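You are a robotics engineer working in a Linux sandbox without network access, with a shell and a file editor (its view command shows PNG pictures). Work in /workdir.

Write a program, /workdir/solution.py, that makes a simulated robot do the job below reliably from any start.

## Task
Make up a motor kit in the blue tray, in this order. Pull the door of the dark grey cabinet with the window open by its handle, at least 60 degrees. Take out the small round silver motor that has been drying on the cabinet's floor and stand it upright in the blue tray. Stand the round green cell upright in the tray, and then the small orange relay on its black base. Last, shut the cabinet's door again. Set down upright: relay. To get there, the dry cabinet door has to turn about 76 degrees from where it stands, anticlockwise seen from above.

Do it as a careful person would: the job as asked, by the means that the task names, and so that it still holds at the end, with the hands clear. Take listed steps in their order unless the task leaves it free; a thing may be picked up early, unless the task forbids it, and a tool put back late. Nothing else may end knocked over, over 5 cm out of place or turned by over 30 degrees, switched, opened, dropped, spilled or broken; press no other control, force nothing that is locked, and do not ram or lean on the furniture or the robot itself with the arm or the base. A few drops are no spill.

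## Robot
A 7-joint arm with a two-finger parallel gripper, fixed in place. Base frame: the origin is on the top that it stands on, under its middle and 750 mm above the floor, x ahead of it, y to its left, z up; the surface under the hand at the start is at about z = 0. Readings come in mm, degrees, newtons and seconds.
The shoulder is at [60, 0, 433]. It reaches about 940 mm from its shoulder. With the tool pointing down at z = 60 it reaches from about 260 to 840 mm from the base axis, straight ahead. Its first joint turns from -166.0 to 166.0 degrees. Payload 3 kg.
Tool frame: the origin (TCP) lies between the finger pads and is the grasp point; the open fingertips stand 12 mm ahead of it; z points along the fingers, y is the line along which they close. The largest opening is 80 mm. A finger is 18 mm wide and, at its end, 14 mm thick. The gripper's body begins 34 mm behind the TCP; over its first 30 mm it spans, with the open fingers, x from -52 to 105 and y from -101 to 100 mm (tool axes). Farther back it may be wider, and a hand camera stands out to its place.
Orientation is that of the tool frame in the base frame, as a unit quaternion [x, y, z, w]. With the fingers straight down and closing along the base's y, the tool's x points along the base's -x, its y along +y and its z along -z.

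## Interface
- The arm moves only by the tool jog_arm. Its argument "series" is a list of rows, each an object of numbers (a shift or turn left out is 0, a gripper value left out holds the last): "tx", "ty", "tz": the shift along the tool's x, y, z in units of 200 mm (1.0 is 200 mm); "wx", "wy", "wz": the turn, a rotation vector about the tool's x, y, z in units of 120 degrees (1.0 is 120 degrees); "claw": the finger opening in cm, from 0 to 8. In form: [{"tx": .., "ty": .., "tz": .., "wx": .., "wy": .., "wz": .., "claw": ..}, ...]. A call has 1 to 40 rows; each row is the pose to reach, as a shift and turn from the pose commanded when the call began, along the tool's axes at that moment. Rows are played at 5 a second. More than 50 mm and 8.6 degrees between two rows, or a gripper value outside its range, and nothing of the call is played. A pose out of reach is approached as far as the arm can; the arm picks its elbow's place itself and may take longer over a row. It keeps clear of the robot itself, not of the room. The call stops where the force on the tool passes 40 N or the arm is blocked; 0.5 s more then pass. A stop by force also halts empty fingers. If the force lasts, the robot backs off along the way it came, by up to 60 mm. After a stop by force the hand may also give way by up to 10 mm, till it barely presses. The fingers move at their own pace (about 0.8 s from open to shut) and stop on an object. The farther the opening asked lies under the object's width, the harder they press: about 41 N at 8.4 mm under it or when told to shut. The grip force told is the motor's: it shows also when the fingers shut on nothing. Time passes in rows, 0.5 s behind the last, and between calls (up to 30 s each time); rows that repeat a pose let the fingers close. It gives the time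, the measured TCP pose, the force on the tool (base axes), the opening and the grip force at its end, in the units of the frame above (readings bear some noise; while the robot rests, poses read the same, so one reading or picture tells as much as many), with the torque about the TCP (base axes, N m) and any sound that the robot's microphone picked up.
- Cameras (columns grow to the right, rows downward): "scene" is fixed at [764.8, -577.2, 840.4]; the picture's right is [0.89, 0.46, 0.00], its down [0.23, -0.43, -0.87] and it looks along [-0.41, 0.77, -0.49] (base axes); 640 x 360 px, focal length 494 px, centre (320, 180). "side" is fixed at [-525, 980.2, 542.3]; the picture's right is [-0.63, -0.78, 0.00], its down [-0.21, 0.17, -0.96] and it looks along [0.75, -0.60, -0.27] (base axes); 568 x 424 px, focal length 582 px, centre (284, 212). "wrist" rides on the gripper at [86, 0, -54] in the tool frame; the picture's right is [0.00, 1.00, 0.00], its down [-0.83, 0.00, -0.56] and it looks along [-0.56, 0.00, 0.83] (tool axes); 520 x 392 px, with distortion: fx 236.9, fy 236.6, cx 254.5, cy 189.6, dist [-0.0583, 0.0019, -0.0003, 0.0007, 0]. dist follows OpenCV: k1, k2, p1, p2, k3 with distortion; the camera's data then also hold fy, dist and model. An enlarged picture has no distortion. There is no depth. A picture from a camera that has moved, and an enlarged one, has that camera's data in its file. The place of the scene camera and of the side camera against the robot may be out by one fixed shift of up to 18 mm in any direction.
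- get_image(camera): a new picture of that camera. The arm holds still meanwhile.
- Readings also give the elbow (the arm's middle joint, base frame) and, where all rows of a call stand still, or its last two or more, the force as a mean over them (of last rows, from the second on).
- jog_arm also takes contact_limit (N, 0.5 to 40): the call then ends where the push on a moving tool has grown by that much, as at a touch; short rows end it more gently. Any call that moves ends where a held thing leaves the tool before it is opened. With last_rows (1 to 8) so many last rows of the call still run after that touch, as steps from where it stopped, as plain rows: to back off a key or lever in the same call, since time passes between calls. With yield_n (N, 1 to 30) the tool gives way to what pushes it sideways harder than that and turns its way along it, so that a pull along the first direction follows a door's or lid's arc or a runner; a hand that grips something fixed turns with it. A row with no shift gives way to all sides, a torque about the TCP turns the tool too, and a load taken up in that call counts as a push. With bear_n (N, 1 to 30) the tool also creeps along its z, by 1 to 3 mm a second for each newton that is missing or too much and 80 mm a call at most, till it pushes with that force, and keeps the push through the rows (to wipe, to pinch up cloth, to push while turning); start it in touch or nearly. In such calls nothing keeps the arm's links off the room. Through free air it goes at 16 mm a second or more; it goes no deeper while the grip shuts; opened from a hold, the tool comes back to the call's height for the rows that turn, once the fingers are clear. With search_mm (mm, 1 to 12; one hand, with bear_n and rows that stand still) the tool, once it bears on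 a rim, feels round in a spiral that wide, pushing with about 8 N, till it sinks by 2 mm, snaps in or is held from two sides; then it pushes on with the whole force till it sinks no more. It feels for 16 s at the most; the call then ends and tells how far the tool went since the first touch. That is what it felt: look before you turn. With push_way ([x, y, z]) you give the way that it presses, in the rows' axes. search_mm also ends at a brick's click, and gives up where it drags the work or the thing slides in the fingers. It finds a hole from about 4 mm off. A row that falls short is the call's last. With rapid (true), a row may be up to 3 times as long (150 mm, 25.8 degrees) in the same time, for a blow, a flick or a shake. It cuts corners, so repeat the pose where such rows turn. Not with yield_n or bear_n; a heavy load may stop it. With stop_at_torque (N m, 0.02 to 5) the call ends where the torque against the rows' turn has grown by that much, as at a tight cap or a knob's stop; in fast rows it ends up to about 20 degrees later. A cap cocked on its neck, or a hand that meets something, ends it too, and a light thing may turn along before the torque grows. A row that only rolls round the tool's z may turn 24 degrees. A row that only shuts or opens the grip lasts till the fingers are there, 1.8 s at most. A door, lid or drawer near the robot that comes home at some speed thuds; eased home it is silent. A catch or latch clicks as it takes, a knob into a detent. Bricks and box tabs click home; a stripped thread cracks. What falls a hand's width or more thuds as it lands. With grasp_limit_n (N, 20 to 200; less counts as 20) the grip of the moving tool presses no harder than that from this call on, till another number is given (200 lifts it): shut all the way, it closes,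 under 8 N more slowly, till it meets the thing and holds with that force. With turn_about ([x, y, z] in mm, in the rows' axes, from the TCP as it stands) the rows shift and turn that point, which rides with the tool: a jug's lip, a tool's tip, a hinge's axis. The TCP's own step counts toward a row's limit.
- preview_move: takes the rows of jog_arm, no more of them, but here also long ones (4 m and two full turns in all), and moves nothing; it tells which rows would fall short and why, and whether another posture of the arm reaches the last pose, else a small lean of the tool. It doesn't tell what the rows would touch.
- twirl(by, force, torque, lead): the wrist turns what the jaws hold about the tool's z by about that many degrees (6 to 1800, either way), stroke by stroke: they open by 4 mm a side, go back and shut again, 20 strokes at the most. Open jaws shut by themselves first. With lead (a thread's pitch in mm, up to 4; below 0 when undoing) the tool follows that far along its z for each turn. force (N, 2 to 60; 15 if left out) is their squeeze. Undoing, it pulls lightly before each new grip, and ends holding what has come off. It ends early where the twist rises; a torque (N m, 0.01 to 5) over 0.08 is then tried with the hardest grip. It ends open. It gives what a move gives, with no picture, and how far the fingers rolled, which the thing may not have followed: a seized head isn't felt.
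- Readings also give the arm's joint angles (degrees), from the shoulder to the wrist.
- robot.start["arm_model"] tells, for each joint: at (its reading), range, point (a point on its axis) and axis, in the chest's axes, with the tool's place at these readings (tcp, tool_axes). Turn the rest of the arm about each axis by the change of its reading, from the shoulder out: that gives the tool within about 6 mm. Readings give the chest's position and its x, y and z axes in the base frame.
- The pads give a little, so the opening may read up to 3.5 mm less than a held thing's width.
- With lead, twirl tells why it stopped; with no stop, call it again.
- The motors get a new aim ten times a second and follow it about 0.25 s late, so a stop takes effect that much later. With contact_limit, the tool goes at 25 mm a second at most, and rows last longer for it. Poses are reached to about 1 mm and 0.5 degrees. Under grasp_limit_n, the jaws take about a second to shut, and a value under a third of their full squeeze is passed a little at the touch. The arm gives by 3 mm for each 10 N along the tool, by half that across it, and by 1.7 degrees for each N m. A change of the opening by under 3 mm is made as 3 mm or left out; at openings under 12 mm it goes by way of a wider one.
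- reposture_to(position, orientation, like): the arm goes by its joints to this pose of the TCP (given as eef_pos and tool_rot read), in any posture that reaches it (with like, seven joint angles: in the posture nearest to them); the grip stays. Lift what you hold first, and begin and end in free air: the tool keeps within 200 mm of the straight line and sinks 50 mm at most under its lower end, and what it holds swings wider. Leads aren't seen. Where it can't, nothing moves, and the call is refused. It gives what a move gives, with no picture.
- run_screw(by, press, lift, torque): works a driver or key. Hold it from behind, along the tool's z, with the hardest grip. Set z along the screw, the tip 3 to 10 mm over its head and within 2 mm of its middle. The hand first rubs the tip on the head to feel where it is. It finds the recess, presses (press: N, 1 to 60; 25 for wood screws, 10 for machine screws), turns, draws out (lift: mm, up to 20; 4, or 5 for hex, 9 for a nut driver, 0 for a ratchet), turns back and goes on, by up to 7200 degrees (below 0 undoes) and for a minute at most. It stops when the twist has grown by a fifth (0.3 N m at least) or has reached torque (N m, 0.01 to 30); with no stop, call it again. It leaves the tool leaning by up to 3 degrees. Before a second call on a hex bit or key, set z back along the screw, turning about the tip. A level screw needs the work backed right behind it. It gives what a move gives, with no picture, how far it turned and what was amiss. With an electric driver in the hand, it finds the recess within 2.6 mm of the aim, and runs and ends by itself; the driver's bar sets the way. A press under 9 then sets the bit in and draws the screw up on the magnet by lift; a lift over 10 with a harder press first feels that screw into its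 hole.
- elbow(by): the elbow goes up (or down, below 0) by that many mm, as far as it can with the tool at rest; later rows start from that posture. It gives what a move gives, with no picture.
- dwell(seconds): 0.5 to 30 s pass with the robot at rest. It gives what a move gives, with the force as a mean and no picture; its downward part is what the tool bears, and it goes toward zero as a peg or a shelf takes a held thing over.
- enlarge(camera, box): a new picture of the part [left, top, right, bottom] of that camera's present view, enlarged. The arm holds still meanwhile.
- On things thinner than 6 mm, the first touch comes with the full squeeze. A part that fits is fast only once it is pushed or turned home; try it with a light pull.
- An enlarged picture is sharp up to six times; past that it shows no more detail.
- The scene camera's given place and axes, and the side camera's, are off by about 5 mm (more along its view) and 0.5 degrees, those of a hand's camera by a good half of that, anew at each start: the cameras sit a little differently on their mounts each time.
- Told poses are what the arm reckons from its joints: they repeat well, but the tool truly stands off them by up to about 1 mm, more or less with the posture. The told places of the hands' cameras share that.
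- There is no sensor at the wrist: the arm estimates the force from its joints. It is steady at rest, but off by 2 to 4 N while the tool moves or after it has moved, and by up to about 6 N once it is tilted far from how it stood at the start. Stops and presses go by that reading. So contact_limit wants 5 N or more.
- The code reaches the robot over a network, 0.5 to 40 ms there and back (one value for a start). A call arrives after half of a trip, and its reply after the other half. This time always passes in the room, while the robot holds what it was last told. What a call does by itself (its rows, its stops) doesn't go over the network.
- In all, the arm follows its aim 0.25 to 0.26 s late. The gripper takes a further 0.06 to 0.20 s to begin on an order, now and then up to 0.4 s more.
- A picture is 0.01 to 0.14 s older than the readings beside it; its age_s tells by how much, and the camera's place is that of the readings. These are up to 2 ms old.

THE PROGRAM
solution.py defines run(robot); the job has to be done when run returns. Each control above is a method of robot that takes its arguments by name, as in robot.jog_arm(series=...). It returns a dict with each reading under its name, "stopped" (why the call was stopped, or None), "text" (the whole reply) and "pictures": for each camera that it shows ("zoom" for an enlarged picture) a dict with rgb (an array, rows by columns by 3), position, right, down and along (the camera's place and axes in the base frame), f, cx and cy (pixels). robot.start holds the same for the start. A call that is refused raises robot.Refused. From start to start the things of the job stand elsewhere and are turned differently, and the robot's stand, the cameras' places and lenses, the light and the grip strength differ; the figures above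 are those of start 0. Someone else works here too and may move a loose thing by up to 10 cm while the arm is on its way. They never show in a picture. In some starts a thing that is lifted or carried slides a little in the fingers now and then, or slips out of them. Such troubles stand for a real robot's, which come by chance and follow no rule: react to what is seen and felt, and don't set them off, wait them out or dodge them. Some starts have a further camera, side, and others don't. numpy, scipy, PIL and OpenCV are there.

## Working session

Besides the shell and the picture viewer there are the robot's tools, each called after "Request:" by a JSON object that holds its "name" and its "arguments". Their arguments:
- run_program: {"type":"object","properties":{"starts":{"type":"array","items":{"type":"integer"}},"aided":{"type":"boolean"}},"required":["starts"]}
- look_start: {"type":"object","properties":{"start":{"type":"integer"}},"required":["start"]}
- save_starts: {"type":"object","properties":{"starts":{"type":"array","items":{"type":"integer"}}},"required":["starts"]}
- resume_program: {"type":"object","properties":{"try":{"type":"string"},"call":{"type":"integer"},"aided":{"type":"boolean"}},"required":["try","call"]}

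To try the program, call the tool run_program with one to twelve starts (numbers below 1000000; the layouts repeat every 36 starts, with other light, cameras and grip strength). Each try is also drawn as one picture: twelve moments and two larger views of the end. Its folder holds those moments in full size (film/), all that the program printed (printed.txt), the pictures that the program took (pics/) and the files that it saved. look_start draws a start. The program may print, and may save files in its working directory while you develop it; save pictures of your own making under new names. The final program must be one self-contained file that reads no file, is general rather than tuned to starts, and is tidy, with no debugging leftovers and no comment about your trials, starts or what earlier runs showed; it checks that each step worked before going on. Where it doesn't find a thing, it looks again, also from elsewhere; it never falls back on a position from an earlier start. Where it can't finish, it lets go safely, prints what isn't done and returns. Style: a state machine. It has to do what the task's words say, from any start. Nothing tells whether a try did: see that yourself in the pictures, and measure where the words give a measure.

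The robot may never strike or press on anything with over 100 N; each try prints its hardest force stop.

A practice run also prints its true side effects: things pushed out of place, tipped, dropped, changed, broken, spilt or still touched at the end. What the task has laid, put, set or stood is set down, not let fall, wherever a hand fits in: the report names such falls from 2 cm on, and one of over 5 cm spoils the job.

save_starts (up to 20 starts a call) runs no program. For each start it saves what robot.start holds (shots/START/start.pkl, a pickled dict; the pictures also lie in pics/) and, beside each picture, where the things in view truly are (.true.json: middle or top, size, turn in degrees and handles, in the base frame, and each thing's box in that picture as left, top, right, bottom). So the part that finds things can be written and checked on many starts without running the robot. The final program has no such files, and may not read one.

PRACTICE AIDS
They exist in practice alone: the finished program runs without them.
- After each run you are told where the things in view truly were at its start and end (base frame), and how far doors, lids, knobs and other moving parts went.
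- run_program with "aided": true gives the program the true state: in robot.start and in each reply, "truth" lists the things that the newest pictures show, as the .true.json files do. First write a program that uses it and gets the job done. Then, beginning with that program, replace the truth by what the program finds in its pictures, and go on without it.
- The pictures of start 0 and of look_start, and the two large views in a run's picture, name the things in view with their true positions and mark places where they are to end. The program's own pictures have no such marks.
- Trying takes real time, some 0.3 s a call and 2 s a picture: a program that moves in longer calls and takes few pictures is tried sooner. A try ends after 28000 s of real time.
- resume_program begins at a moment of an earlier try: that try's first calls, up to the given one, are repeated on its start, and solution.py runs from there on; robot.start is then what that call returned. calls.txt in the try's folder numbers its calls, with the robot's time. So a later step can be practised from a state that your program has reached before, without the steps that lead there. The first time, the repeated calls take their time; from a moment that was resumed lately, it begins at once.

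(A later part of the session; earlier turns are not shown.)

Request:
{"name": "run_program", "arguments": {"starts": [4999,7231,10831,7584,7943,11183,8295,8656,9017,9394,9729,10108]}}

```text
start 4999: the program ran to its end; ended at 361 s after 143 calls; force stops 0; side effects: none; picture: runs/025_start4999/film.png
truly, at the start (base frame, mm): dry cabinet door middle [445.0, -504.0, 250.0], turned to 0.0 degrees (shut 0.0, open 92.0); damp motor middle [502.0, -502.0, 125.0], turned 135.0 degrees; blue board tray top [356.0, -382.0, 3.0], turned 42.0 degrees; cell with a tab middle [38.0, -247.0, 25.0], turned 19.0 degrees; open relay middle [491.0, -349.0, 13.0], turned 94.0 degrees; hot air wand middle [-18.0, -619.0, 225.0], turned 135.0 degrees; hot air wand lead middle [-73.0, -587.0, 119.0]; black meter probe middle [-296.0, -341.0, 170.0], turned 136.0 degrees; test jig clamp lid middle [-23.0, -306.0, 55.0], turned to -0.0 degrees (shut 0.0, open 100.0); power supply voltage knob middle [-147.0, -388.0, 52.0], turned to 0.0 degrees (shut 0.0, open 180.0); power supply power switch middle [-103.0, -439.0, 40.0], turned to -7.0 degrees (shut -7.0, open 7.0); hot air station heat knob middle [34.0, -569.0, 60.0], turned to 0.0 degrees (shut 0.0, open 120.0); power supply middle [-209.0, -456.0, 65.0], turned 135.0 degrees; test jig middle [-28.0, -311.0, 20.0], turned 135.0 degrees
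truly, at the end (base frame, mm): dry cabinet door middle [445.0, -504.0, 250.0], turned to 0.0 degrees (shut 0.0, open 92.0); damp motor middle [373.0, -365.0, 28.0], turned 56.0 degrees; blue board tray top [357.0, -382.0, 3.0], turned 42.0 degrees; cell with a tab middle [376.0, -403.0, 28.0], turned -94.0 degrees; open relay middle [321.0, -374.0, 16.0], turned 147.0 degrees; blue board tray middle [357.0, -382.0, 15.0], turned 42.0 degrees; dry cabinet power switch middle [543.0, -409.0, 45.0], turned to -7.0 degrees (shut -7.0, open 7.0); amplifier board middle [269.0, -495.0, 7.0], turned 135.0 degrees; salvage board middle [191.0, -417.0, 7.0], turned 135.0 degrees; sleeved cell pack middle [205.0, -573.0, 10.0], turned 135.0 degrees; dry cabinet middle [548.0, -612.0, 200.0], turned -135.0 degrees; power resistor middle [117.0, -343.0, 5.0], turned 131.0 degrees; washed board middle [120.0, -488.0, 1.0], turned 135.0 degrees; circuit board middle [619.0, -583.0, 285.0], turned -135.0 degrees; hot air station heat knob middle [34.0, -569.0, 60.0], turned to 0.0 degrees (shut 0.0, open 120.0); soldering station heat knob middle [222.0, -757.0, 60.0], turned to 0.0 degrees (shut 0.0, open 120.0)
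truly, parts that move: dry cabinet door turns from 0 (shut) to 92 (open) degrees: 0 at the start, 0 to 75.9 on the way, 0 at the end; test jig clamp lid turns from 0 (shut) to 100 (open) degrees: -0 at the start, -0 to -0 on the way, -0 at the end; power supply voltage knob turns from 0 (shut) to 180 (open) degrees: 0 at the start, 0 to 0 on the way, 0 at the end; power supply power switch turns from -7 (shut) to 7 (open) degrees: -7 at the start, -7 to -7 on the way, -7 at the end; hot air station heat knob turns from 0 (shut) to 120 (open) degrees: 0 at the start, 0 to 0 on the way, 0 at the end; dry cabinet power switch turns from -7 (shut) to 7 (open) degrees: -7 at the start, -7 to -7 on the way, -7 at the end; hot air station power switch turns from -7 (shut) to 7 (open) degrees: -7 at the start, -7 to -7 on the way, -7 at the end; soldering station heat knob turns from 0 (shut) to 120 (open) degrees: 0 at the start, 0 to 0 on the way, 0 at the end
The kit stands in the tray and the door is shut.

start 7231: the program ran to its end; ended at 421 s after 171 calls; force stops 0; side effects: none; picture: runs/025_start7231/film.png
truly, at the start (base frame, mm): dry cabinet door middle [445.0, -504.0, 250.0], turned to 0.0 degrees (shut 0.0, open 92.0); damp motor middle [502.0, -502.0, 125.0], turned 135.0 degrees; blue board tray top [356.0, -382.0, 3.0], turned 42.0 degrees; cell with a tab middle [38.0, -247.0, 25.0], turned 19.0 degrees; open relay middle [491.0, -349.0, 13.0], turned 94.0 degrees; hot air wand middle [-18.0, -619.0, 225.0], turned 135.0 degrees; test jig clamp lid middle [-23.0, -306.0, 55.0], turned to -0.0 degrees (shut 0.0, open 100.0); power resistor middle [117.0, -343.0, 5.0], turned 131.0 degrees; hot air station heat knob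 middle [34.0, -569.0, 60.0], turned to 0.0 degrees (shut 0.0, open 120.0); hot air wand lead middle [-73.0, -587.0, 119.0]; salvage board middle [191.0, -417.0, 7.0], turned 135.0 degrees; washed board middle [120.0, -488.0, 1.0], turned 135.0 degrees; test jig middle [-28.0, -311.0, 20.0], turned 135.0 degrees; amplifier board middle [269.0, -495.0, 7.0], turned 135.0 degrees
truly, at the end (base frame, mm): dry cabinet door middle [445.0, -504.0, 250.0], turned to 0.0 degrees (shut 0.0, open 92.0); damp motor middle [389.0, -351.0, 28.0], turned 38.0 degrees; blue board tray top [356.0, -382.0, 3.0], turned 42.0 degrees; cell with a tab middle [394.0, -389.0, 28.0], turned -93.0 degrees; open relay middle [338.0, -397.0, 16.0], turned 87.0 degrees; blue board tray middle [356.0, -382.0, 15.0], turned 42.0 degrees; dry cabinet power switch middle [543.0, -409.0, 45.0], turned to -7.0 degrees (shut -7.0, open 7.0); amplifier board middle [269.0, -495.0, 7.0], turned 135.0 degrees; salvage board middle [191.0, -417.0, 7.0], turned 135.0 degrees; sleeved cell pack middle [205.0, -573.0, 10.0], turned 135.0 degrees; dry cabinet middle [548.0, -612.0, 200.0], turned -135.0 degrees; power resistor middle [117.0, -343.0, 5.0], turned 131.0 degrees; washed board middle [120.0, -488.0, 1.0], turned 135.0 degrees; circuit board middle [619.0, -583.0, 285.0], turned -135.0 degrees; wire spool middle [513.0, -689.0, 307.0], turned -135.0 degrees; hot air station power switch middle [87.0, -630.0, 40.0], turned to -7.0 degrees (shut -7.0, open 7.0)
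truly, parts that move: dry cabinet door turns from 0 (shut) to 92 (open) degrees: 0 at the start, 0 to 76.3 on the way, 0 at the end; test jig clamp lid turns from 0 (shut) to 100 (open) degrees: -0 at the start, -0 to -0 on the way, -0 at the end; hot air station heat knob turns from 0 (shut) to 120 (open) degrees: 0 at the start, 0 to 0 on the way, 0 at the end; dry cabinet power switch turns from -7 (shut) to 7 (open) degrees: -7 at the start, -7 to -7 on the way, -7 at the end; power supply power switch turns from -7 (shut) to 7 (open) degrees: -7 at the start, -7 to -7 on the way, -7 at the end; power supply voltage knob turns from 0 (shut) to 180 (open) degrees: 0 at the start, 0 to 0 on the way, 0 at the end; hot air station power switch turns from -7 (shut) to 7 (open) degrees: -7 at the start, -7 to -7 on the way, -7 at the end; soldering station heat knob turns from 0 (shut) to 120 (open) degrees: 0 at the start, 0 to 0 on the way, 0 at the end
The kit stands in the tray and the door is shut.

start 10831: the program ran to its end; ended at 379 s after 163 calls; force stops 0; side effects: none; picture: runs/025_start10831/film.png
truly, at the start (base frame, mm): dry cabinet door middle [445.0, -504.0, 250.0], turned to 0.0 degrees (shut 0.0, open 92.0); damp motor middle [502.0, -502.0, 125.0], turned 135.0 degrees; blue board tray top [356.0, -382.0, 3.0], turned 42.0 degrees; cell with a tab middle [38.0, -247.0, 25.0], turned 19.0 degrees; open relay middle [491.0, -349.0, 13.0], turned 94.0 degrees
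truly, at the end (base frame, mm): dry cabinet door middle [445.0, -504.0, 250.0], turned to 0.0 degrees (shut 0.0, open 92.0); damp motor middle [372.0, -368.0, 28.0], turned 56.0 degrees; blue board tray top [356.0, -382.0, 3.0], turned 42.0 degrees; cell with a tab middle [321.0, -375.0, 28.0], turned -64.0 degrees; open relay middle [360.0, -421.0, 16.0], turned 116.0 degrees; blue board tray middle [356.0, -382.0, 15.0], turned 42.0 degrees; dry cabinet power switch middle [543.0, -409.0, 45.0], turned to -7.0 degrees (shut -7.0, open 7.0); amplifier board middle [269.0, -495.0, 7.0], turned 135.0 degrees; salvage board middle [191.0, -417.0, 7.0], turned 135.0 degrees; sleeved cell pack middle [205.0, -573.0, 10.0], turned 135.0 degrees; dry cabinet middle [548.0, -612.0, 200.0], turned -135.0 degrees; power resistor middle [117.0, -343.0, 5.0], turned 131.0 degrees; washed board middle [120.0, -488.0, 1.0], turned 135.0 degrees; circuit board middle [619.0, -583.0, 285.0], turned -135.0 degrees; wire spool middle [513.0, -689.0, 307.0], turned -135.0 degrees; soldering station heat knob middle [222.0, -757.0, 60.0], turned to 0.0 degrees (shut 0.0, open 120.0)
truly, parts that move: dry cabinet door turns from 0 (shut) to 92 (open) degrees: 0 at the start, 0 to 76.3 on the way, 0 at the end; dry cabinet power switch turns from -7 (shut) to 7 (open) degrees: -7 at the start, -7 to -7 on the way, -7 at the end; hot air station heat knob turns from 0 (shut) to 120 (open) degrees: 0 at the start, 0 to 0 on the way, 0 at the end; test jig clamp lid turns from 0 (shut) to 100 (open) degrees: -0 at the start, -0 to -0 on the way, -0 at the end; soldering station power switch turns from -7 (shut) to 7 (open) degrees: -7 at the start, -7 to -7 on the way, -7 at the end;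 hot air station power switch turns from -7 (shut) to 7 (open) degrees: -7 at the start, -7 to -7 on the way, -7 at the end; soldering station heat knob turns from 0 (shut) to 120 (open) degrees: 0 at the start, 0 to 0 on the way, 0 at the end; power supply power switch turns from -7 (shut) to 7 (open) degrees: -7 at the start, -7 to -7 on the way, -7 at the end
The kit stands in the tray and the door is shut.

start 7584: the program ran to its end; ended at 385 s after 143 calls; force stops 0; side effects: none; picture: runs/025_start7584/film.png
truly, at the start (base frame, mm): dry cabinet door middle [671.0, -42.0, 250.0], turned to 0.0 degrees (shut 0.0, open 92.0); damp motor middle [710.0, 0.0, 125.0], turned 180.0 degrees; blue board tray top [467.0, 67.0, 3.0], turned -65.0 degrees; cell with a tab middle [209.0, -135.0, 25.0], turned -127.0 degrees; open relay middle [311.0, -31.0, 13.0], turned 47.0 degrees; blue board tray middle [467.0, 67.0, 15.0], turned -65.0 degrees; circuit board middle [850.0, 25.0, 285.0], turned -90.0 degrees
truly, at the end (base frame, mm): dry cabinet door middle [671.0, -42.0, 250.0], turned to 0.0 degrees (shut 0.0, open 92.0); damp motor middle [478.0, 47.0, 28.0], turned -134.0 degrees; blue board tray top [467.0, 67.0, 3.0], turned -65.0 degrees; cell with a tab middle [484.0, 100.0, 28.0], turned -127.0 degrees; open relay middle [431.0, 75.0, 16.0], turned 12.0 degrees; blue board tray middle [467.0, 67.0, 15.0], turned -65.0 degrees; dry cabinet power switch middle [673.0, 95.0, 45.0], turned to -7.0 degrees (shut -7.0, open 7.0); amplifier board middle [540.0, -160.0, 7.0], turned 180.0 degrees; salvage board middle [430.0, -160.0, 7.0], turned 180.0 degrees; power resistor middle [325.0, -160.0, 5.0], turned 176.0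 degrees; dry cabinet middle [820.0, -45.0, 200.0], turned -90.0 degrees; sleeved cell pack middle [550.0, -260.0, 10.0], turned 180.0 degrees; washed board middle [430.0, -260.0, 1.0], turned 180.0 degrees; circuit board middle [850.0, 25.0, 285.0], turned -90.0 degrees; test jig clamp lid middle [200.0, -233.0, 55.0], turned to -0.0 degrees (shut 0.0, open 100.0); wire spool middle [850.0, -125.0, 307.0], turned -90.0 degrees
truly, parts that move: dry cabinet door turns from 0 (shut) to 92 (open) degrees: 0 at the start, 0 to 87.9 on the way, 0 at the end; dry cabinet power switch turns from -7 (shut) to 7 (open) degrees: -7 at the start, -7 to -7 on the way, -7 at the end; hot air station heat knob turns from 0 (shut) to 120 (open) degrees: 0 at the start, 0 to 0 on the way, 0 at the end; hot air station power switch turns from -7 (shut) to 7 (open) degrees: -7 at the start, -7 to -7 on the way, -7 at the end; test jig clamp lid turns from 0 (shut) to 100 (open) degrees: -0 at the start, -0 to -0 on the way, -0 at the end; power supply power switch turns from -7 (shut) to 7 (open) degrees: -7 at the start, -7 to -7 on the way, -7 at the end; power supply voltage knob turns from 0 (shut) to 180 (open) degrees: 0 at the start, 0 to 0 on the way, 0 at the end; soldering station power switch turns from -7 (shut) to 7 (open) degrees: -7 at the start, -7 to -7 on the way, -7 at the end
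The kit stands in the tray and the door is shut.

start 7943: the program ran to its end; ended at 380 s after 154 calls; force stops 0; side effects: none; picture: runs/025_start7943/film.png
truly, at the start (base frame, mm): dry cabinet door middle [504.0, 445.0, 250.0], turned to 0.0 degrees (shut 0.0, open 92.0); damp motor middle [502.0, 502.0, 125.0], turned -135.0 degrees; blue board tray top [384.0, 371.0, 3.0], turned 49.0 degrees; cell with a tab middle [395.0, 83.0, 25.0], turned 171.0 degrees; open relay middle [165.0, 269.0, 13.0], turned -103.0 degrees; dry cabinet power switch middle [409.0, 543.0, 45.0], turned to -7.0 degrees (shut -7.0, open 7.0); circuit board middle [583.0, 619.0, 285.0], turned -45.0 degrees; blue board tray middle [384.0, 371.0, 15.0], turned 49.0 degrees
truly, at the end (base frame, mm): dry cabinet door middle [504.0, 445.0, 250.0], turned to 0.0 degrees (shut 0.0, open 92.0); damp motor middle [377.0, 407.0, 28.0], turned 135.0 degrees; blue board tray top [384.0, 371.0, 3.0], turned 49.0 degrees; cell with a tab middle [419.0, 371.0, 28.0], turned -63.0 degrees; open relay middle [368.0, 353.0, 16.0], turned 18.0 degrees; blue board tray middle [384.0, 371.0, 15.0], turned 49.0 degrees; dry cabinet power switch middle [409.0, 543.0, 45.0], turned to -7.0 degrees (shut -7.0, open 7.0); amplifier board middle [495.0, 269.0, 7.0], turned -135.0 degrees; salvage board middle [417.0, 191.0, 7.0], turned -135.0 degrees; dry cabinet middle [612.0, 548.0, 200.0], turned -45.0 degrees; sleeved cell pack middle [573.0, 205.0, 10.0], turned -135.0 degrees; power resistor middle [343.0, 117.0, 5.0], turned -139.0 degrees; circuit board middle [583.0, 619.0, 285.0], turned -45.0 degrees; washed board middle [488.0, 120.0, 1.0], turned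 -135.0 degrees; wire spool middle [689.0, 513.0, 307.0], turned -45.0 degrees; brass wool pot middle [785.0, 403.0, 17.0], turned -135.0 degrees
truly, parts that move: dry cabinet door turns from 0 (shut) to 92 (open) degrees: 0 at the start, 0 to 68.1 on the way, 0 at the end; dry cabinet power switch turns from -7 (shut) to 7 (open) degrees: -7 at the start, -7 to -7 on the way, -7 at the end; hot air station heat knob turns from 0 (shut) to 120 (open) degrees: 0 at the start, 0 to 0 on the way, 0 at the end; test jig clamp lid turns from 0 (shut) to 100 (open) degrees: -0 at the start, -0 to -0 on the way, -0 at the end; soldering station power switch turns from -7 (shut) to 7 (open) degrees: -7 at the start, -7 to -7 on the way, -7 at the end; hot air station power switch turns from -7 (shut) to 7 (open) degrees: -7 at the start, -7 to -7 on the way, -7 at the end; power supply power switch turns from -7 (shut) to 7 (open) degrees: -7 at the start, -7 to -7 on the way, -7 at the end; power supply voltage knob turns from 0 (shut) to 180 (open) degrees: 0 at the start, 0 to 0 on the way, 0 at the end
The kit stands in the tray and the door is shut.

start 11183: the program ran to its end; ended at 564 s after 230 calls; force stops 0; side effects: tab cell tipped; picture: runs/025_start11183/film.png
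truly, at the start (base frame, mm): dry cabinet door middle [504.0, 445.0, 250.0], turned to 0.0 degrees (shut 0.0, open 92.0); damp motor middle [502.0, 502.0, 125.0], turned -135.0 degrees; blue board tray top [384.0, 371.0, 3.0], turned 49.0 degrees; cell with a tab middle [395.0, 84.0, 25.0], turned 171.0 degrees; open relay middle [165.0, 269.0, 13.0], turned -103.0 degrees; wire spool middle [689.0, 513.0, 307.0], turned -45.0 degrees; hot air wand middle [619.0, -18.0, 225.0], turned -135.0 degrees
truly, at the end (base frame, mm): dry cabinet door middle [504.0, 445.0, 250.0], turned to 0.0 degrees (shut 0.0, open 92.0); damp motor middle [399.0, 389.0, 28.0], turned 165.0 degrees; blue board tray top [384.0, 371.0, 3.0], turned 49.0 degrees; cell with a tab middle [246.0, 326.0, 13.0], turned -60.0 degrees; open relay middle [346.0, 374.0, 16.0], turned -43.0 degrees; blue board tray middle [384.0, 371.0, 15.0], turned 49.0 degrees; dry cabinet power switch middle [409.0, 543.0, 45.0], turned to -7.0 degrees (shut -7.0, open 7.0); amplifier board middle [495.0, 269.0, 7.0], turned -135.0 degrees; salvage board middle [417.0, 191.0, 7.0], turned -135.0 degrees; dry cabinet middle [612.0, 548.0, 200.0], turned -45.0 degrees; sleeved cell pack middle [573.0, 205.0, 10.0], turned -135.0 degrees; power resistor middle [342.0, 117.0, 5.0], turned -139.0 degrees; washed board middle [488.0, 120.0, 1.0], turned -135.0 degrees; wire spool middle [689.0, 513.0, 307.0], turned -45.0 degrees; hot air station power switch middle [629.0, 88.0, 40.0], turned to -7.0 degrees (shut -7.0, open 7.0); hot air station heat knob middle [569.0, 34.0, 60.0], turned to 0.0 degrees (shut 0.0, open 120.0)
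truly, parts that move: dry cabinet door turns from 0 (shut) to 92 (open) degrees: 0 at the start, 0 to 68.1 on the way, 0 at the end; dry cabinet power switch turns from -7 (shut) to 7 (open) degrees: -7 at the start, -7 to -7 on the way, -7 at the end; hot air station heat knob turns from 0 (shut) to 120 (open) degrees: 0 at the start, 0 to 0 on the way, 0 at the end; test jig clamp lid turns from 0 (shut) to 100 (open) degrees: -0 at the start, -0 to -0 on the way, -0 at the end; hot air station power switch turns from -7 (shut) to 7 (open) degrees: -7 at the start, -7 to -7 on the way, -7 at the end; soldering station heat knob turns from 0 (shut) to 120 (open) degrees: 0 at the start, 0 to 0 on the way, 0 at the end; soldering station power switch turns from -7 (shut) to 7 (open) degrees: -7 at the start, -7 to -7 on the way, -7 at the end; power supply power switch turns from -7 (shut) to 7 (open) degrees: -7 at the start, -7 to -7 on the way, -7 at the end
set down: something is in the cell's way down
set down: something is in the cell's way down
set down: something is in the cell's way down
set down: something is in the cell's way down
set down: something is in the cell's way down
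set down: something is in the cell's way down
set down: something is in the cell's way down
set down: something is in the cell's way down
set down: something is in the cell's way down
set down: something is in the cell's way down
set down: something is in the cell's way down
Not done: the cell does not stand in the tray.

start 8295: the program ran to its end; ended at 554 s after 232 calls; force stops 1, the hardest at 40 N; side effects: none; picture: runs/025_start8295/film.png
truly, at the start (base frame, mm): dry cabinet door middle [445.0, -504.0, 250.0], turned to 0.0 degrees (shut 0.0, open 92.0); damp motor middle [502.0, -502.0, 125.0], turned 135.0 degrees; blue board tray top [291.0, -172.0, 3.0], turned 33.0 degrees; cell with a tab middle [92.0, -274.0, 25.0], turned -13.0 degrees; open relay middle [103.0, -192.0, 13.0], turned 64.0 degrees; circuit board middle [619.0, -583.0, 285.0], turned -135.0 degrees; dry cabinet power switch middle [543.0, -409.0, 45.0], turned to -7.0 degrees (shut -7.0, open 7.0); blue board tray middle [291.0, -172.0, 15.0], turned 33.0 degrees
truly, at the end (base frame, mm): dry cabinet door middle [445.0, -504.0, 250.0], turned to 0.0 degrees (shut 0.0, open 92.0); damp motor middle [283.0, -210.0, 28.0], turned -83.0 degrees; blue board tray top [291.0, -172.0, 3.0], turned 33.0 degrees; cell with a tab middle [309.0, -156.0, 28.0], turned 5.0 degrees; open relay middle [252.0, -156.0, 16.0], turned 154.0 degrees; blue board tray middle [291.0, -172.0, 15.0], turned 33.0 degrees; power resistor middle [117.0, -343.0, 5.0], turned 131.0 degrees; salvage board middle [191.0, -417.0, 7.0], turned 135.0 degrees; dry cabinet power switch middle [543.0, -409.0, 45.0], turned to -7.0 degrees (shut -7.0, open 7.0); amplifier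 board middle [269.0, -495.0, 7.0], turned 135.0 degrees; test jig clamp lid middle [-24.0, -306.0, 55.0], turned to -0.0 degrees (shut 0.0, open 100.0); test jig middle [-28.0, -311.0, 20.0], turned 135.0 degrees; washed board middle [120.0, -488.0, 1.0], turned 135.0 degrees; lamp module middle [-57.0, -156.0, 4.0], turned 135.0 degrees; sleeved cell pack middle [205.0, -573.0, 10.0], turned 135.0 degrees
truly, parts that move: dry cabinet door turns from 0 (shut) to 92 (open) degrees: 0 at the start, 0 to 88.3 on the way, 0 at the end; dry cabinet power switch turns from -7 (shut) to 7 (open) degrees: -7 at the start, -7 to -7 on the way, -7 at the end; test jig clamp lid turns from 0 (shut) to 100 (open) degrees: -0 at the start, -0 to -0 on the way, -0 at the end; hot air station heat knob turns from 0 (shut) to 120 (open) degrees: 0 at the start, 0 to 0 on the way, 0 at the end; hot air station power switch turns from -7 (shut) to 7 (open) degrees: -7 at the start, -7 to -7 on the way, -7 at the end; soldering station heat knob turns from 0 (shut) to 120 (open) degrees: 0 at the start, 0 to 0 on the way, 0 at the end; soldering station power switch turns from -7 (shut) to 7 (open) degrees: -7 at the start, -7 to -7 on the way, -7 at the end; bench meter power switch turns from -7 (shut) to 7 (open) degrees: -7 at the start, -7 to -7 on the way, -7 at the end
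The kit stands in the tray and the door is shut.

start 8656: the program ran to its end; ended at 376 s after 155 calls; force stops 0; side effects: none; picture: runs/025_start8656/film.png
truly, at the start (base frame, mm): dry cabinet door middle [515.0, -575.0, 250.0], turned to 0.0 degrees (shut 0.0, open 92.0); damp motor middle [573.0, -573.0, 125.0], turned 135.0 degrees; blue board tray top [520.0, -429.0, 3.0], turned -172.0 degrees; cell with a tab middle [107.0, -497.0, 25.0], turned 155.0 degrees; open relay middle [245.0, -207.0, 13.0], turned 42.0 degrees; black meter probe middle [-225.0, -411.0, 170.0], turned 136.0 degrees; hot air wand middle [53.0, -689.0, 225.0], turned 135.0 degrees; black probe lead middle [-293.0, -424.0, 163.0]; test jig clamp lid middle [47.0, -377.0, 55.0], turned to -0.0 degrees (shut 0.0, open 100.0); power supply voltage knob middle [-77.0, -458.0, 52.0], turned to 0.0 degrees (shut 0.0, open 180.0); hot air wand lead middle [-2.0, -658.0, 119.0]; power supply middle [-138.0, -527.0, 65.0], turned 135.0 degrees; power supply power switch middle [-33.0, -509.0, 40.0], turned to -7.0 degrees (shut -7.0, open 7.0)
truly, at the end (base frame, mm): dry cabinet door middle [515.0, -575.0, 250.0], turned to 0.0 degrees (shut 0.0, open 92.0); damp motor middle [544.0, -426.0, 28.0], turned 123.0 degrees; blue board tray top [521.0, -429.0, 3.0], turned -172.0 degrees; cell with a tab middle [515.0, -400.0, 28.0], turned 176.0 degrees; open relay middle [474.0, -435.0, 16.0], turned 22.0 degrees; blue board tray middle [521.0, -429.0, 15.0], turned -172.0 degrees; dry cabinet power switch middle [614.0, -480.0, 45.0], turned to -7.0 degrees (shut -7.0, open 7.0); amplifier board middle [339.0, -566.0, 7.0], turned 135.0 degrees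; dry cabinet middle [619.0, -682.0, 200.0], turned -135.0 degrees; salvage board middle [262.0, -488.0, 7.0], turned 135.0 degrees; circuit board middle [689.0, -654.0, 285.0], turned -135.0 degrees; power resistor middle [187.0, -413.0, 5.0], turned 131.0 degrees; sleeved cell pack middle [276.0, -643.0, 10.0], turned 135.0 degrees; washed board middle [191.0, -559.0, 1.0], turned 135.0 degrees
truly, parts that move: dry cabinet door turns from 0 (shut) to 92 (open) degrees: 0 at the start, 0 to 68.3 on the way, 0 at the end; test jig clamp lid turns from 0 (shut) to 100 (open) degrees: -0 at the start, -0 to -0 on the way, -0 at the end; power supply voltage knob turns from 0 (shut) to 180 (open) degrees: 0 at the start, 0 to 0 on the way, 0 at the end; power supply power switch turns from -7 (shut) to 7 (open) degrees: -7 at the start, -7 to -7 on the way, -7 at the end; dry cabinet power switch turns from -7 (shut) to 7 (open) degrees: -7 at the start, -7 to -7 on the way, -7 at the end; hot air station heat knob turns from 0 (shut) to 120 (open) degrees: 0 at the start, 0 to 0 on the way, 0 at the end; hot air station power switch turns from -7 (shut) to 7 (open) degrees: -7 at the start, -7 to -7 on the way, -7 at the end; soldering station heat knob turns from 0 (shut) to 120 (open) degrees: 0 at the start, 0 to 0 on the way, 0 at the end
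The kit stands in the tray and the door is shut.

start 9017: the program ran to its end; ended at 369 s after 149 calls; force stops 0; side effects: none; picture: runs/025_start9017/film.png
truly, at the start (base frame, mm): dry cabinet door middle [515.0, -575.0, 250.0], turned to 0.0 degrees (shut 0.0, open 92.0); damp motor middle [573.0, -573.0, 125.0], turned 135.0 degrees; blue board tray top [378.0, -373.0, 3.0], turned -103.0 degrees; cell with a tab middle [154.0, -506.0, 25.0], turned -66.0 degrees; open relay middle [212.0, -177.0, 13.0], turned 130.0 degrees
truly, at the end (base frame, mm): dry cabinet door middle [515.0, -575.0, 250.0], turned to 0.0 degrees (shut 0.0, open 92.0); damp motor middle [387.0, -328.0, 28.0], turned 74.0 degrees; blue board tray top [379.0, -373.0, 3.0], turned -103.0 degrees; cell with a tab middle [413.0, -357.0, 28.0], turned 89.0 degrees; open relay middle [372.0, -395.0, 16.0], turned -148.0 degrees; blue board tray middle [379.0, -373.0, 15.0], turned -103.0 degrees; salvage board middle [262.0, -488.0, 7.0], turned 135.0 degrees; amplifier board middle [339.0, -566.0, 7.0], turned 135.0 degrees; power resistor middle [187.0, -413.0, 5.0], turned 131.0 degrees; dry cabinet power switch middle [614.0, -480.0, 45.0], turned to -7.0 degrees (shut -7.0, open 7.0); washed board middle [191.0, -559.0, 1.0], turned 135.0 degrees; sleeved cell pack middle [276.0, -643.0, 10.0], turned 135.0 degrees; test jig clamp lid middle [47.0, -377.0, 55.0], turned to -0.0 degrees (shut 0.0, open 100.0); test jig middle [42.0, -382.0, 20.0], turned 135.0 degrees; dry cabinet middle [619.0, -682.0, 200.0], turned -135.0 degrees; hot air station heat knob middle [105.0, -640.0, 60.0], turned to 0.0 degrees (shut 0.0, open 120.0)
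truly, parts that move: dry cabinet door turns from 0 (shut) to 92 (open) degrees: 0 at the start, 0 to 76.1 on the way, 0 at the end; dry cabinet power switch turns from -7 (shut) to 7 (open) degrees: -7 at the start, -7 to -7 on the way, -7 at the end; hot air station heat knob turns from 0 (shut) to 120 (open) degrees: 0 at the start, 0 to 0 on the way, 0 at the end; test jig clamp lid turns from 0 (shut) to 100 (open) degrees: -0 at the start, -0 to -0 on the way, -0 at the end; hot air station power switch turns from -7 (shut) to 7 (open) degrees: -7 at the start, -7 to -7 on the way, -7 at the end; power supply power switch turns from -7 (shut) to 7 (open) degrees: -7 at the start, -7 to -7 on the way, -7 at the end; power supply voltage knob turns from 0 (shut) to 180 (open) degrees: 0 at the start, 0 to 0 on the way, 0 at the end; soldering station heat knob turns from 0 (shut) to 120 (open) degrees: 0 at the start, 0 to 0 on the way, 0 at the end
The kit stands in the tray and the door is shut.

start 9394: the program ran to its end; ended at 470 s after 178 calls; force stops 0; side effects: none; picture: runs/025_start9394/film.png
truly, at the start (base frame, mm): dry cabinet door middle [575.0, 515.0, 250.0], turned to 0.0 degrees (shut 0.0, open 92.0); damp motor middle [573.0, 573.0, 125.0], turned -135.0 degrees; blue board tray top [402.0, 467.0, 3.0], turned -55.0 degrees; cell with a tab middle [372.0, 156.0, 25.0], turned -8.0 degrees; open relay middle [203.0, 285.0, 13.0], turned 151.0 degrees
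truly, at the end (base frame, mm): dry cabinet door middle [575.0, 515.0, 250.0], turned to 0.0 degrees (shut 0.0, open 92.0); damp motor middle [428.0, 430.0, 28.0], turned 110.0 degrees; blue board tray top [402.0, 467.0, 3.0], turned -55.0 degrees; cell with a tab middle [377.0, 449.0, 28.0], turned -135.0 degrees; open relay middle [428.0, 484.0, 16.0], turned -128.0 degrees; blue board tray middle [402.0, 467.0, 15.0], turned -55.0 degrees; dry cabinet power switch middle [480.0, 614.0, 45.0], turned to -7.0 degrees (shut -7.0, open 7.0); amplifier board middle [566.0, 339.0, 7.0], turned -135.0 degrees; salvage board middle [488.0, 262.0, 7.0], turned -135.0 degrees; dry cabinet middle [682.0, 619.0, 200.0], turned -45.0 degrees; power resistor middle [413.0, 187.0, 5.0], turned -139.0 degrees; sleeved cell pack middle [643.0, 276.0, 10.0], turned -135.0 degrees; washed board middle [559.0, 191.0, 1.0], turned -135.0 degrees
truly, parts that move: dry cabinet door turns from 0 (shut) to 92 (open) degrees: 0 at the start, 0 to 76.4 on the way, 0 at the end; dry cabinet power switch turns from -7 (shut) to 7 (open) degrees: -7 at the start, -7 to -7 on the way, -7 at the end; test jig clamp lid turns from 0 (shut) to 100 (open) degrees: -0 at the start, -0 to -0 on the way, -0 at the end; soldering station heat knob turns from 0 (shut) to 120 (open) degrees: 0 at the start, 0 to 0 on the way, 0 at the end; power supply power switch turns from -7 (shut) to 7 (open) degrees: -7 at the start, -7 to -7 on the way, -7 at the end; power supply voltage knob turns from 0 (shut) to 180 (open) degrees: 0 at the start, 0 to 0 on the way, 0 at the end; bench meter power switch turns from -7 (shut) to 7 (open) degrees: -7 at the start, -7 to -7 on the way, -7 at the end; hot air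 station heat knob turns from 0 (shut) to 120 (open) degrees: 0 at the start, 0 to 0 on the way, 0 at the end
carry: what the jaws held has slipped
pick: the jaws shut to 0 mm, not to 16 mm
The kit stands in the tray and the door is shut.

start 9729: the program ran to its end; ended at 565 s after 219 calls; force stops 0; side effects: none; picture: runs/025_start9729/film.png
truly, at the start (base frame, mm): dry cabinet door middle [575.0, 515.0, 250.0], turned to 0.0 degrees (shut 0.0, open 92.0); damp motor middle [573.0, 573.0, 125.0], turned -135.0 degrees; blue board tray top [377.0, 494.0, 3.0], turned -35.0 degrees; cell with a tab middle [329.0, 142.0, 25.0], turned -25.0 degrees; open relay middle [264.0, 245.0, 13.0], turned -6.0 degrees; hot air wand middle [689.0, 53.0, 225.0], turned -135.0 degrees
truly, at the end (base frame, mm): dry cabinet door middle [575.0, 515.0, 250.0], turned to 0.0 degrees (shut 0.0, open 92.0); damp motor middle [419.0, 464.0, 28.0], turned 113.0 degrees; blue board tray top [377.0, 495.0, 3.0], turned -35.0 degrees; cell with a tab middle [340.0, 518.0, 28.0], turned -52.0 degrees; open relay middle [377.0, 494.0, 16.0], turned -20.0 degrees; blue board tray middle [377.0, 495.0, 15.0], turned -35.0 degrees; dry cabinet power switch middle [480.0, 614.0, 45.0], turned to -7.0 degrees (shut -7.0, open 7.0); amplifier board middle [566.0, 339.0, 7.0], turned -135.0 degrees; salvage board middle [488.0, 262.0, 7.0], turned -135.0 degrees; circuit board middle [654.0, 689.0, 285.0], turned -45.0 degrees; dry cabinet middle [682.0, 619.0, 200.0], turned -45.0 degrees; power resistor middle [413.0, 187.0, 5.0], turned -139.0 degrees; wire spool middle [760.0, 583.0, 307.0], turned -45.0 degrees; sleeved cell pack middle [643.0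, 276.0, 10.0], turned -135.0 degrees; washed board middle [559.0, 191.0, 1.0], turned -135.0 degrees
truly, parts that move: dry cabinet door turns from 0 (shut) to 92 (open) degrees: 0 at the start, 0 to 75.8 on the way, 0 at the end; dry cabinet power switch turns from -7 (shut) to 7 (open) degrees: -7 at the start, -7 to -7 on the way, -7 at the end; hot air station heat knob turns from 0 (shut) to 120 (open) degrees: 0 at the start, 0 to 0 on the way, 0 at the end; test jig clamp lid turns from 0 (shut) to 100 (open) degrees: -0 at the start, -0 to -0 on the way, -0 at the end; hot air station power switch turns from -7 (shut) to 7 (open) degrees: -7 at the start, -7 to -7 on the way, -7 at the end; power supply power switch turns from -7 (shut) to 7 (open) degrees: -7 at the start, -7 to -7 on the way, -7 at the end; power supply voltage knob turns from 0 (shut) to 180 (open) degrees: 0 at the start, 0 to 0 on the way, 0 at the end; soldering station heat knob turns from 0 (shut) to 120 (open) degrees: 0 at the start, 0 to 0 on the way, 0 at the end
pick: the motor is no longer where it was
carry: what the jaws held has slipped
pick: what the jaws held has slipped
The kit stands in the tray and the door is shut.

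start 10108: the program ran to its end; ended at 349 s after 126 calls; force stops 0; side effects: none; picture: runs/025_start10108/film.png
truly, at the start (base frame, mm): dry cabinet door middle [539.0, 480.0, 250.0], turned to 0.0 degrees (shut 0.0, open 92.0); damp motor middle [537.0, 537.0, 125.0], turned -135.0 degrees; blue board tray top [430.0, 482.0, 3.0], turned -52.0 degrees; cell with a tab middle [242.0, 126.0, 25.0], turned 130.0 degrees; open relay middle [368.0, 273.0, 13.0], turned -98.0 degrees; hot air wand middle [654.0, 18.0, 225.0], turned -135.0 degrees; wire spool middle [725.0, 548.0, 307.0], turned -45.0 degrees; amplifier board middle [530.0, 304.0, 7.0], turned -135.0 degrees; salvage board middle [453.0, 226.0, 7.0], turned -135.0 degrees; circuit board middle [619.0, 654.0, 285.0], turned -45.0 degrees; sleeved cell pack middle [608.0, 240.0, 10.0], turned -135.0 degrees; soldering iron middle [838.0, 199.0, 223.0], turned -135.0 degrees; washed board middle [523.0, 156.0, 1.0], turned -135.0 degrees; power resistor middle [378.0, 152.0, 5.0], turned -139.0 degrees; hot air station heat knob middle [605.0, 70.0, 60.0], turned to 0.0 degrees (shut 0.0, open 120.0); blue board tray middle [430.0, 482.0, 15.0], turned -52.0 degrees
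truly, at the end (base frame, mm): dry cabinet door middle [539.0, 480.0, 250.0], turned to 0.0 degrees (shut 0.0, open 92.0); damp motor middle [446.0, 470.0, 28.0], turned -127.0 degrees; blue board tray top [430.0, 483.0, 3.0], turned -52.0 degrees; cell with a tab middle [439.0, 519.0, 28.0], turned -43.0 degrees; open relay middle [391.0, 483.0, 16.0], turned -157.0 degrees; blue board tray middle [430.0, 483.0, 15.0], turned -52.0 degrees; dry cabinet power switch middle [444.0, 579.0, 45.0], turned to -7.0 degrees (shut -7.0, open 7.0); amplifier board middle [530.0, 304.0, 7.0], turned -135.0 degrees; dry cabinet middle [647.0, 583.0, 200.0], turned -45.0 degrees; circuit board middle [619.0, 654.0, 285.0], turned -45.0 degrees; salvage board middle [453.0, 226.0, 7.0], turned -135.0 degrees; sleeved cell pack middle [608.0, 240.0, 10.0], turned -135.0 degrees; wire spool middle [725.0, 548.0, 307.0], turned -45.0 degrees; power resistor middle [378.0, 152.0, 5.0], turned -139.0 degrees; washed board middle [523.0, 156.0, 1.0], turned -135.0 degrees; brass wool pot middle [820.0, 438.0, 17.0], turned -135.0 degrees
truly, parts that move: dry cabinet door turns from 0 (shut) to 92 (open) degrees: 0 at the start, 0 to 84 on the way, 0 at the end; hot air station heat knob turns from 0 (shut) to 120 (open) degrees: 0 at the start, 0 to 0 on the way, 0 at the end; dry cabinet power switch turns from -7 (shut) to 7 (open) degrees: -7 at the start, -7 to -7 on the way, -7 at the end; test jig clamp lid turns from 0 (shut) to 100 (open) degrees: -0 at the start, -0 to -0 on the way, -0 at the end; hot air station power switch turns from -7 (shut) to 7 (open) degrees: -7 at the start, -7 to -7 on the way, -7 at the end; power supply power switch turns from -7 (shut) to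 7 (open) degrees: -7 at the start, -7 to -7 on the way, -7 at the end; power supply voltage knob turns from 0 (shut) to 180 (open) degrees: 0 at the start, 0 to 0 on the way, 0 at the end; soldering station heat knob turns from 0 (shut) to 120 (open) degrees: 0 at the start, 0 to 0 on the way, 0 at the end
The kit stands in the tray and the door is shut.
```

View /workdir/runs/025_start11183/film.png

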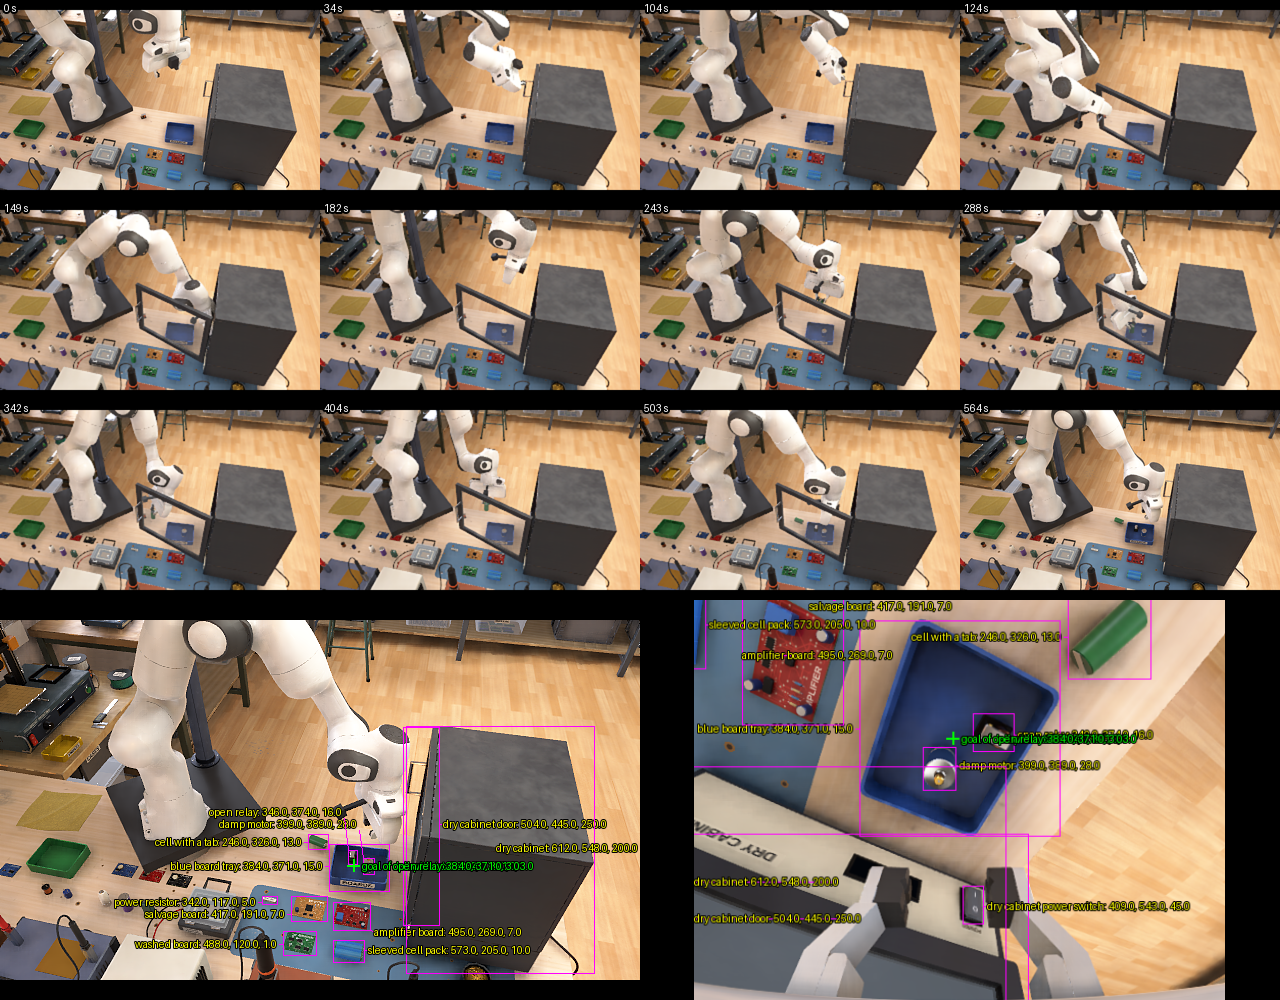

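```bash
cd /workdir; sed -n 48,110p runs/025_start11183/calls.txt | paste - - - ; ls runs/025_start11183/pics | grep png | xargs; cat dev/strip.py; cat runs/025_start8295/printed.txt; ls runs/025_start8295/pics | grep png | xargs;  paste - - - - - < runs/025_start8295/calls.txt
```

```text
48 170.2 s jog_arm	49 171.3 s jog_arm	50 173.3 s jog_arm
51 174.7 s reposture_to	52 176.1 s reposture_to	53 176.9 s reposture_to
54 177.0 s get_image	55 182.2 s reposture_to	56 184.0 s reposture_to
57 185.4 s reposture_to	58 186.7 s reposture_to	59 188.0 s reposture_to
60 189.3 s reposture_to	61 190.3 s reposture_to	62 190.4 s get_image
63 201.2 s jog_arm	64 205.4 s reposture_to	65 205.4 s get_image
66 208.9 s jog_arm	67 210.2 s jog_arm	68 212.1 s jog_arm
69 230.4 s reposture_to	70 231.4 s reposture_to	71 232.4 s reposture_to
72 233.6 s reposture_to	73 234.7 s reposture_to	74 235.9 s reposture_to
75 236.9 s reposture_to	76 237.9 s reposture_to	77 239.0 s reposture_to
78 240.0 s reposture_to	79 241.1 s reposture_to	80 242.1 s reposture_to
81 243.0 s reposture_to	82 244.0 s reposture_to	83 245.0 s reposture_to
84 246.0 s reposture_to	85 246.0 s get_image	86 249.7 s jog_arm
87 250.8 s jog_arm	88 252.2 s jog_arm	89 253.3 s jog_arm
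90 256.5 s jog_arm	91 262.6 s jog_arm	92 266.2 s jog_arm
93 267.3 s jog_arm	94 268.7 s jog_arm	95 269.8 s jog_arm
96 272.9 s jog_arm	97 274.6 s reposture_to	98 275.8 s reposture_to
99 276.9 s reposture_to	100 278.0 s reposture_to	101 279.2 s reposture_to
102 280.2 s reposture_to	103 281.3 s reposture_to	104 282.3 s reposture_to
105 283.4 s reposture_to	106 284.5 s reposture_to	107 285.6 s reposture_to
108 286.6 s reposture_to	109 287.7 s reposture_to	110 291.4 s jog_arm
000_scene.png 000_side.png 000_wrist.png 003_wrist.png 008_wrist.png 013_wrist.png 016_wrist.png 020_wrist.png 048_wrist.png 052_wrist.png 059_wrist.png 069_wrist.png 078_wrist.png 082_wrist.png 105_wrist.png 204_wrist.png 209_wrist.png 214_wrist.png 220_wrist.png 229_wrist.png 261_wrist.png 265_wrist.png
import sys,glob,cv2,numpy as np
# strip.py run_dir from to [cols]  -> montage of the program's pictures
d=sys.argv[1]; a,b=int(sys.argv[2]),int(sys.argv[3]); c=int(sys.argv[4]) if len(sys.argv)>4 else 4
F=sorted(f for f in glob.glob('/workdir/runs/%s/pics/*.png'%d) if 'wrist' in f or 'zoom' in f)[a:b]
ims=[]
for k,f in enumerate(F):
    im=cv2.resize(cv2.imread(f),(340,256),interpolation=cv2.INTER_AREA); cv2.putText(im,'%d %s'%(a+k,f.split('/')[-1][:-4]),(4,16),0,.5,(0,255,255),2); ims.append(im)
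while len(ims)%c: ims.append(ims[0]*0)
cv2.imwrite(sys.argv[5] if len(sys.argv)>5 else '/workdir/dev/a.png',np.vstack([np.hstack(ims[k:k+c]) for k in range(0,len(ims),c)]))
The kit stands in the tray and the door is shut.
000_scene.png 000_side.png 000_wrist.png 004_wrist.png 009_wrist.png 013_wrist.png 016_wrist.png 043_wrist.png 048_wrist.png 056_wrist.png 066_wrist.png 074_wrist.png 079_wrist.png 080_zoom.png 083_wrist.png 090_wrist.png 096_wrist.png 105_wrist.png 111_wrist.png 117_wrist.png 128_wrist.png 136_wrist.png 140_wrist.png 144_wrist.png 145_zoom.png 147_wrist.png 154_wrist.png 160_wrist.png 168_wrist.png 202_wrist.png 205_wrist.png 228_wrist.png 231_wrist.png 232_zoom.png 264_wrist.png 267_wrist.png
1 11.7 s reposture_to	2 13.0 s reposture_to	3 13.0 s get_image	4 28.8 s reposture_to	5 30.6 s reposture_to
6 32.7 s reposture_to	7 32.7 s get_image	8 35.2 s reposture_to	9 37.4 s reposture_to	10 37.4 s get_image
11 48.8 s reposture_to	12 48.8 s get_image	13 80.1 s jog_arm	14 82.7 s reposture_to	15 84.5 s reposture_to
16 87.0 s jog_arm	17 88.4 s jog_arm	18 90.1 s jog_arm	19 91.8 s jog_arm	20 93.6 s jog_arm
21 95.3 s jog_arm	22 97.0 s jog_arm	23 98.8 s jog_arm	24 100.5 s jog_arm	25 102.2 s jog_arm
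26 103.8 s jog_arm	27 105.7 s reposture_to	28 107.4 s reposture_to	29 109.0 s reposture_to	30 110.2 s reposture_to
31 111.5 s reposture_to	32 112.3 s reposture_to	33 112.4 s get_image	34 117.3 s jog_arm	35 126.7 s reposture_to
36 128.0 s reposture_to	37 128.0 s get_image	38 131.6 s jog_arm	39 132.9 s jog_arm	40 135.8 s jog_arm
41 145.7 s jog_arm	42 147.6 s jog_arm	43 147.7 s get_image	44 155.2 s jog_arm	45 156.4 s jog_arm
46 157.9 s jog_arm	47 159.0 s jog_arm	48 160.9 s jog_arm	49 163.5 s reposture_to	50 166.0 s reposture_to
51 166.0 s get_image	52 173.6 s reposture_to	53 175.2 s reposture_to	54 177.5 s reposture_to	55 178.8 s reposture_to
56 180.1 s reposture_to	57 181.0 s reposture_to	58 181.0 s get_image	59 186.7 s reposture_to	60 188.2 s reposture_to
61 189.8 s reposture_to	62 189.8 s get_image	63 189.8 s enlarge	64 191.9 s reposture_to	65 195.5 s reposture_to
66 195.5 s get_image	67 205.7 s jog_arm	68 213.7 s reposture_to	69 216.6 s reposture_to	70 218.9 s reposture_to
71 218.9 s get_image	72 222.5 s jog_arm	73 223.8 s jog_arm	74 226.0 s jog_arm	75 232.8 s jog_arm
76 232.8 s get_image	77 240.2 s jog_arm	78 241.3 s jog_arm	79 242.8 s jog_arm	80 243.9 s jog_arm
81 245.9 s jog_arm	82 247.3 s reposture_to	83 248.6 s reposture_to	84 248.6 s get_image	85 254.0 s reposture_to
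86 256.0 s reposture_to	87 258.1 s reposture_to	88 258.9 s reposture_to	89 258.9 s get_image	90 264.6 s jog_arm
91 266.9 s reposture_to	92 268.1 s reposture_to	93 270.4 s reposture_to	94 271.4 s reposture_to	95 271.4 s get_image
96 275.1 s jog_arm	97 276.0 s jog_arm	98 278.0 s jog_arm	99 280.4 s reposture_to	100 281.7 s reposture_to
101 283.0 s reposture_to	102 284.3 s reposture_to	103 285.3 s reposture_to	104 286.3 s reposture_to	105 286.3 s get_image
106 294.1 s jog_arm	107 295.3 s jog_arm	108 296.7 s jog_arm	109 298.0 s jog_arm	110 300.1 s jog_arm
111 302.1 s reposture_to	112 302.2 s get_image	113 308.3 s reposture_to	114 309.7 s reposture_to	115 309.7 s get_image
116 325.1 s reposture_to	117 327.7 s reposture_to	118 327.7 s get_image	119 327.7 s enlarge	120 330.2 s reposture_to
121 330.2 s get_image	122 345.5 s jog_arm	123 350.4 s reposture_to	124 352.5 s reposture_to	125 353.8 s reposture_to
126 354.8 s reposture_to	127 354.8 s get_image	128 358.4 s jog_arm	129 359.8 s jog_arm	130 361.9 s jog_arm
131 367.9 s jog_arm	132 367.9 s get_image	133 375.2 s jog_arm	134 376.3 s jog_arm	135 377.7 s jog_arm
136 378.8 s jog_arm	137 380.7 s jog_arm	138 383.2 s reposture_to	139 385.5 s reposture_to	140 385.6 s get_image
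141 392.0 s jog_arm	142 394.9 s reposture_to	143 396.7 s reposture_to	144 398.7 s reposture_to	145 400.3 s reposture_to
146 402.0 s reposture_to	147 404.5 s jog_arm	148 405.8 s jog_arm	149 407.6 s jog_arm	150 409.4 s jog_arm
151 411.1 s jog_arm	152 412.9 s jog_arm	153 415.3 s jog_arm	154 417.1 s jog_arm	155 418.9 s jog_arm
156 419.8 s jog_arm	157 420.8 s jog_arm	158 421.7 s jog_arm	159 422.6 s jog_arm	160 423.6 s jog_arm
161 424.5 s jog_arm	162 425.4 s jog_arm	163 426.4 s jog_arm	164 427.3 s jog_arm	165 428.2 s jog_arm
166 430.5 s jog_arm	167 432.1 s jog_arm	168 433.6 s reposture_to	169 435.6 s reposture_to	170 437.5 s reposture_to
171 437.5 s get_image	172 450.8 s reposture_to	173 452.1 s reposture_to	174 452.1 s get_image	175 458.4 s jog_arm
176 461.2 s reposture_to	177 463.2 s reposture_to	178 464.3 s reposture_to	179 466.8 s jog_arm	180 468.2 s jog_arm
181 469.9 s jog_arm	182 471.6 s jog_arm	183 473.4 s jog_arm	184 475.1 s jog_arm	185 476.8 s jog_arm
186 479.3 s jog_arm	187 481.0 s jog_arm	188 483.4 s jog_arm	189 484.9 s jog_arm	190 486.0 s reposture_to
191 486.9 s reposture_to	192 488.2 s reposture_to	193 490.1 s reposture_to	194 491.9 s reposture_to	195 491.9 s get_image
196 497.6 s reposture_to	197 499.8 s reposture_to	198 499.8 s get_image	199 499.8 s enlarge	200 502.4 s jog_arm
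201 505.4 s reposture_to	202 506.7 s reposture_to	203 508.0 s reposture_to	204 509.0 s reposture_to	205 511.5 s jog_arm
206 513.3 s jog_arm	207 515.0 s jog_arm	208 516.7 s jog_arm	209 518.5 s jog_arm	210 520.2 s jog_arm
211 521.9 s jog_arm	212 523.6 s jog_arm	213 525.4 s jog_arm	214 526.3 s jog_arm	215 527.2 s jog_arm
216 528.2 s jog_arm	217 529.1 s jog_arm	218 530.0 s jog_arm	219 531.0 s jog_arm	220 531.9 s jog_arm
221 532.8 s jog_arm	222 533.8 s jog_arm	223 534.7 s jog_arm	224 536.2 s jog_arm	225 537.8 s jog_arm
226 539.1 s reposture_to	227 541.2 s reposture_to	228 543.3 s reposture_to	229 543.3 s get_image	230 552.7 s reposture_to
231 554.1 s reposture_to	232 554.1 s get_image			
```

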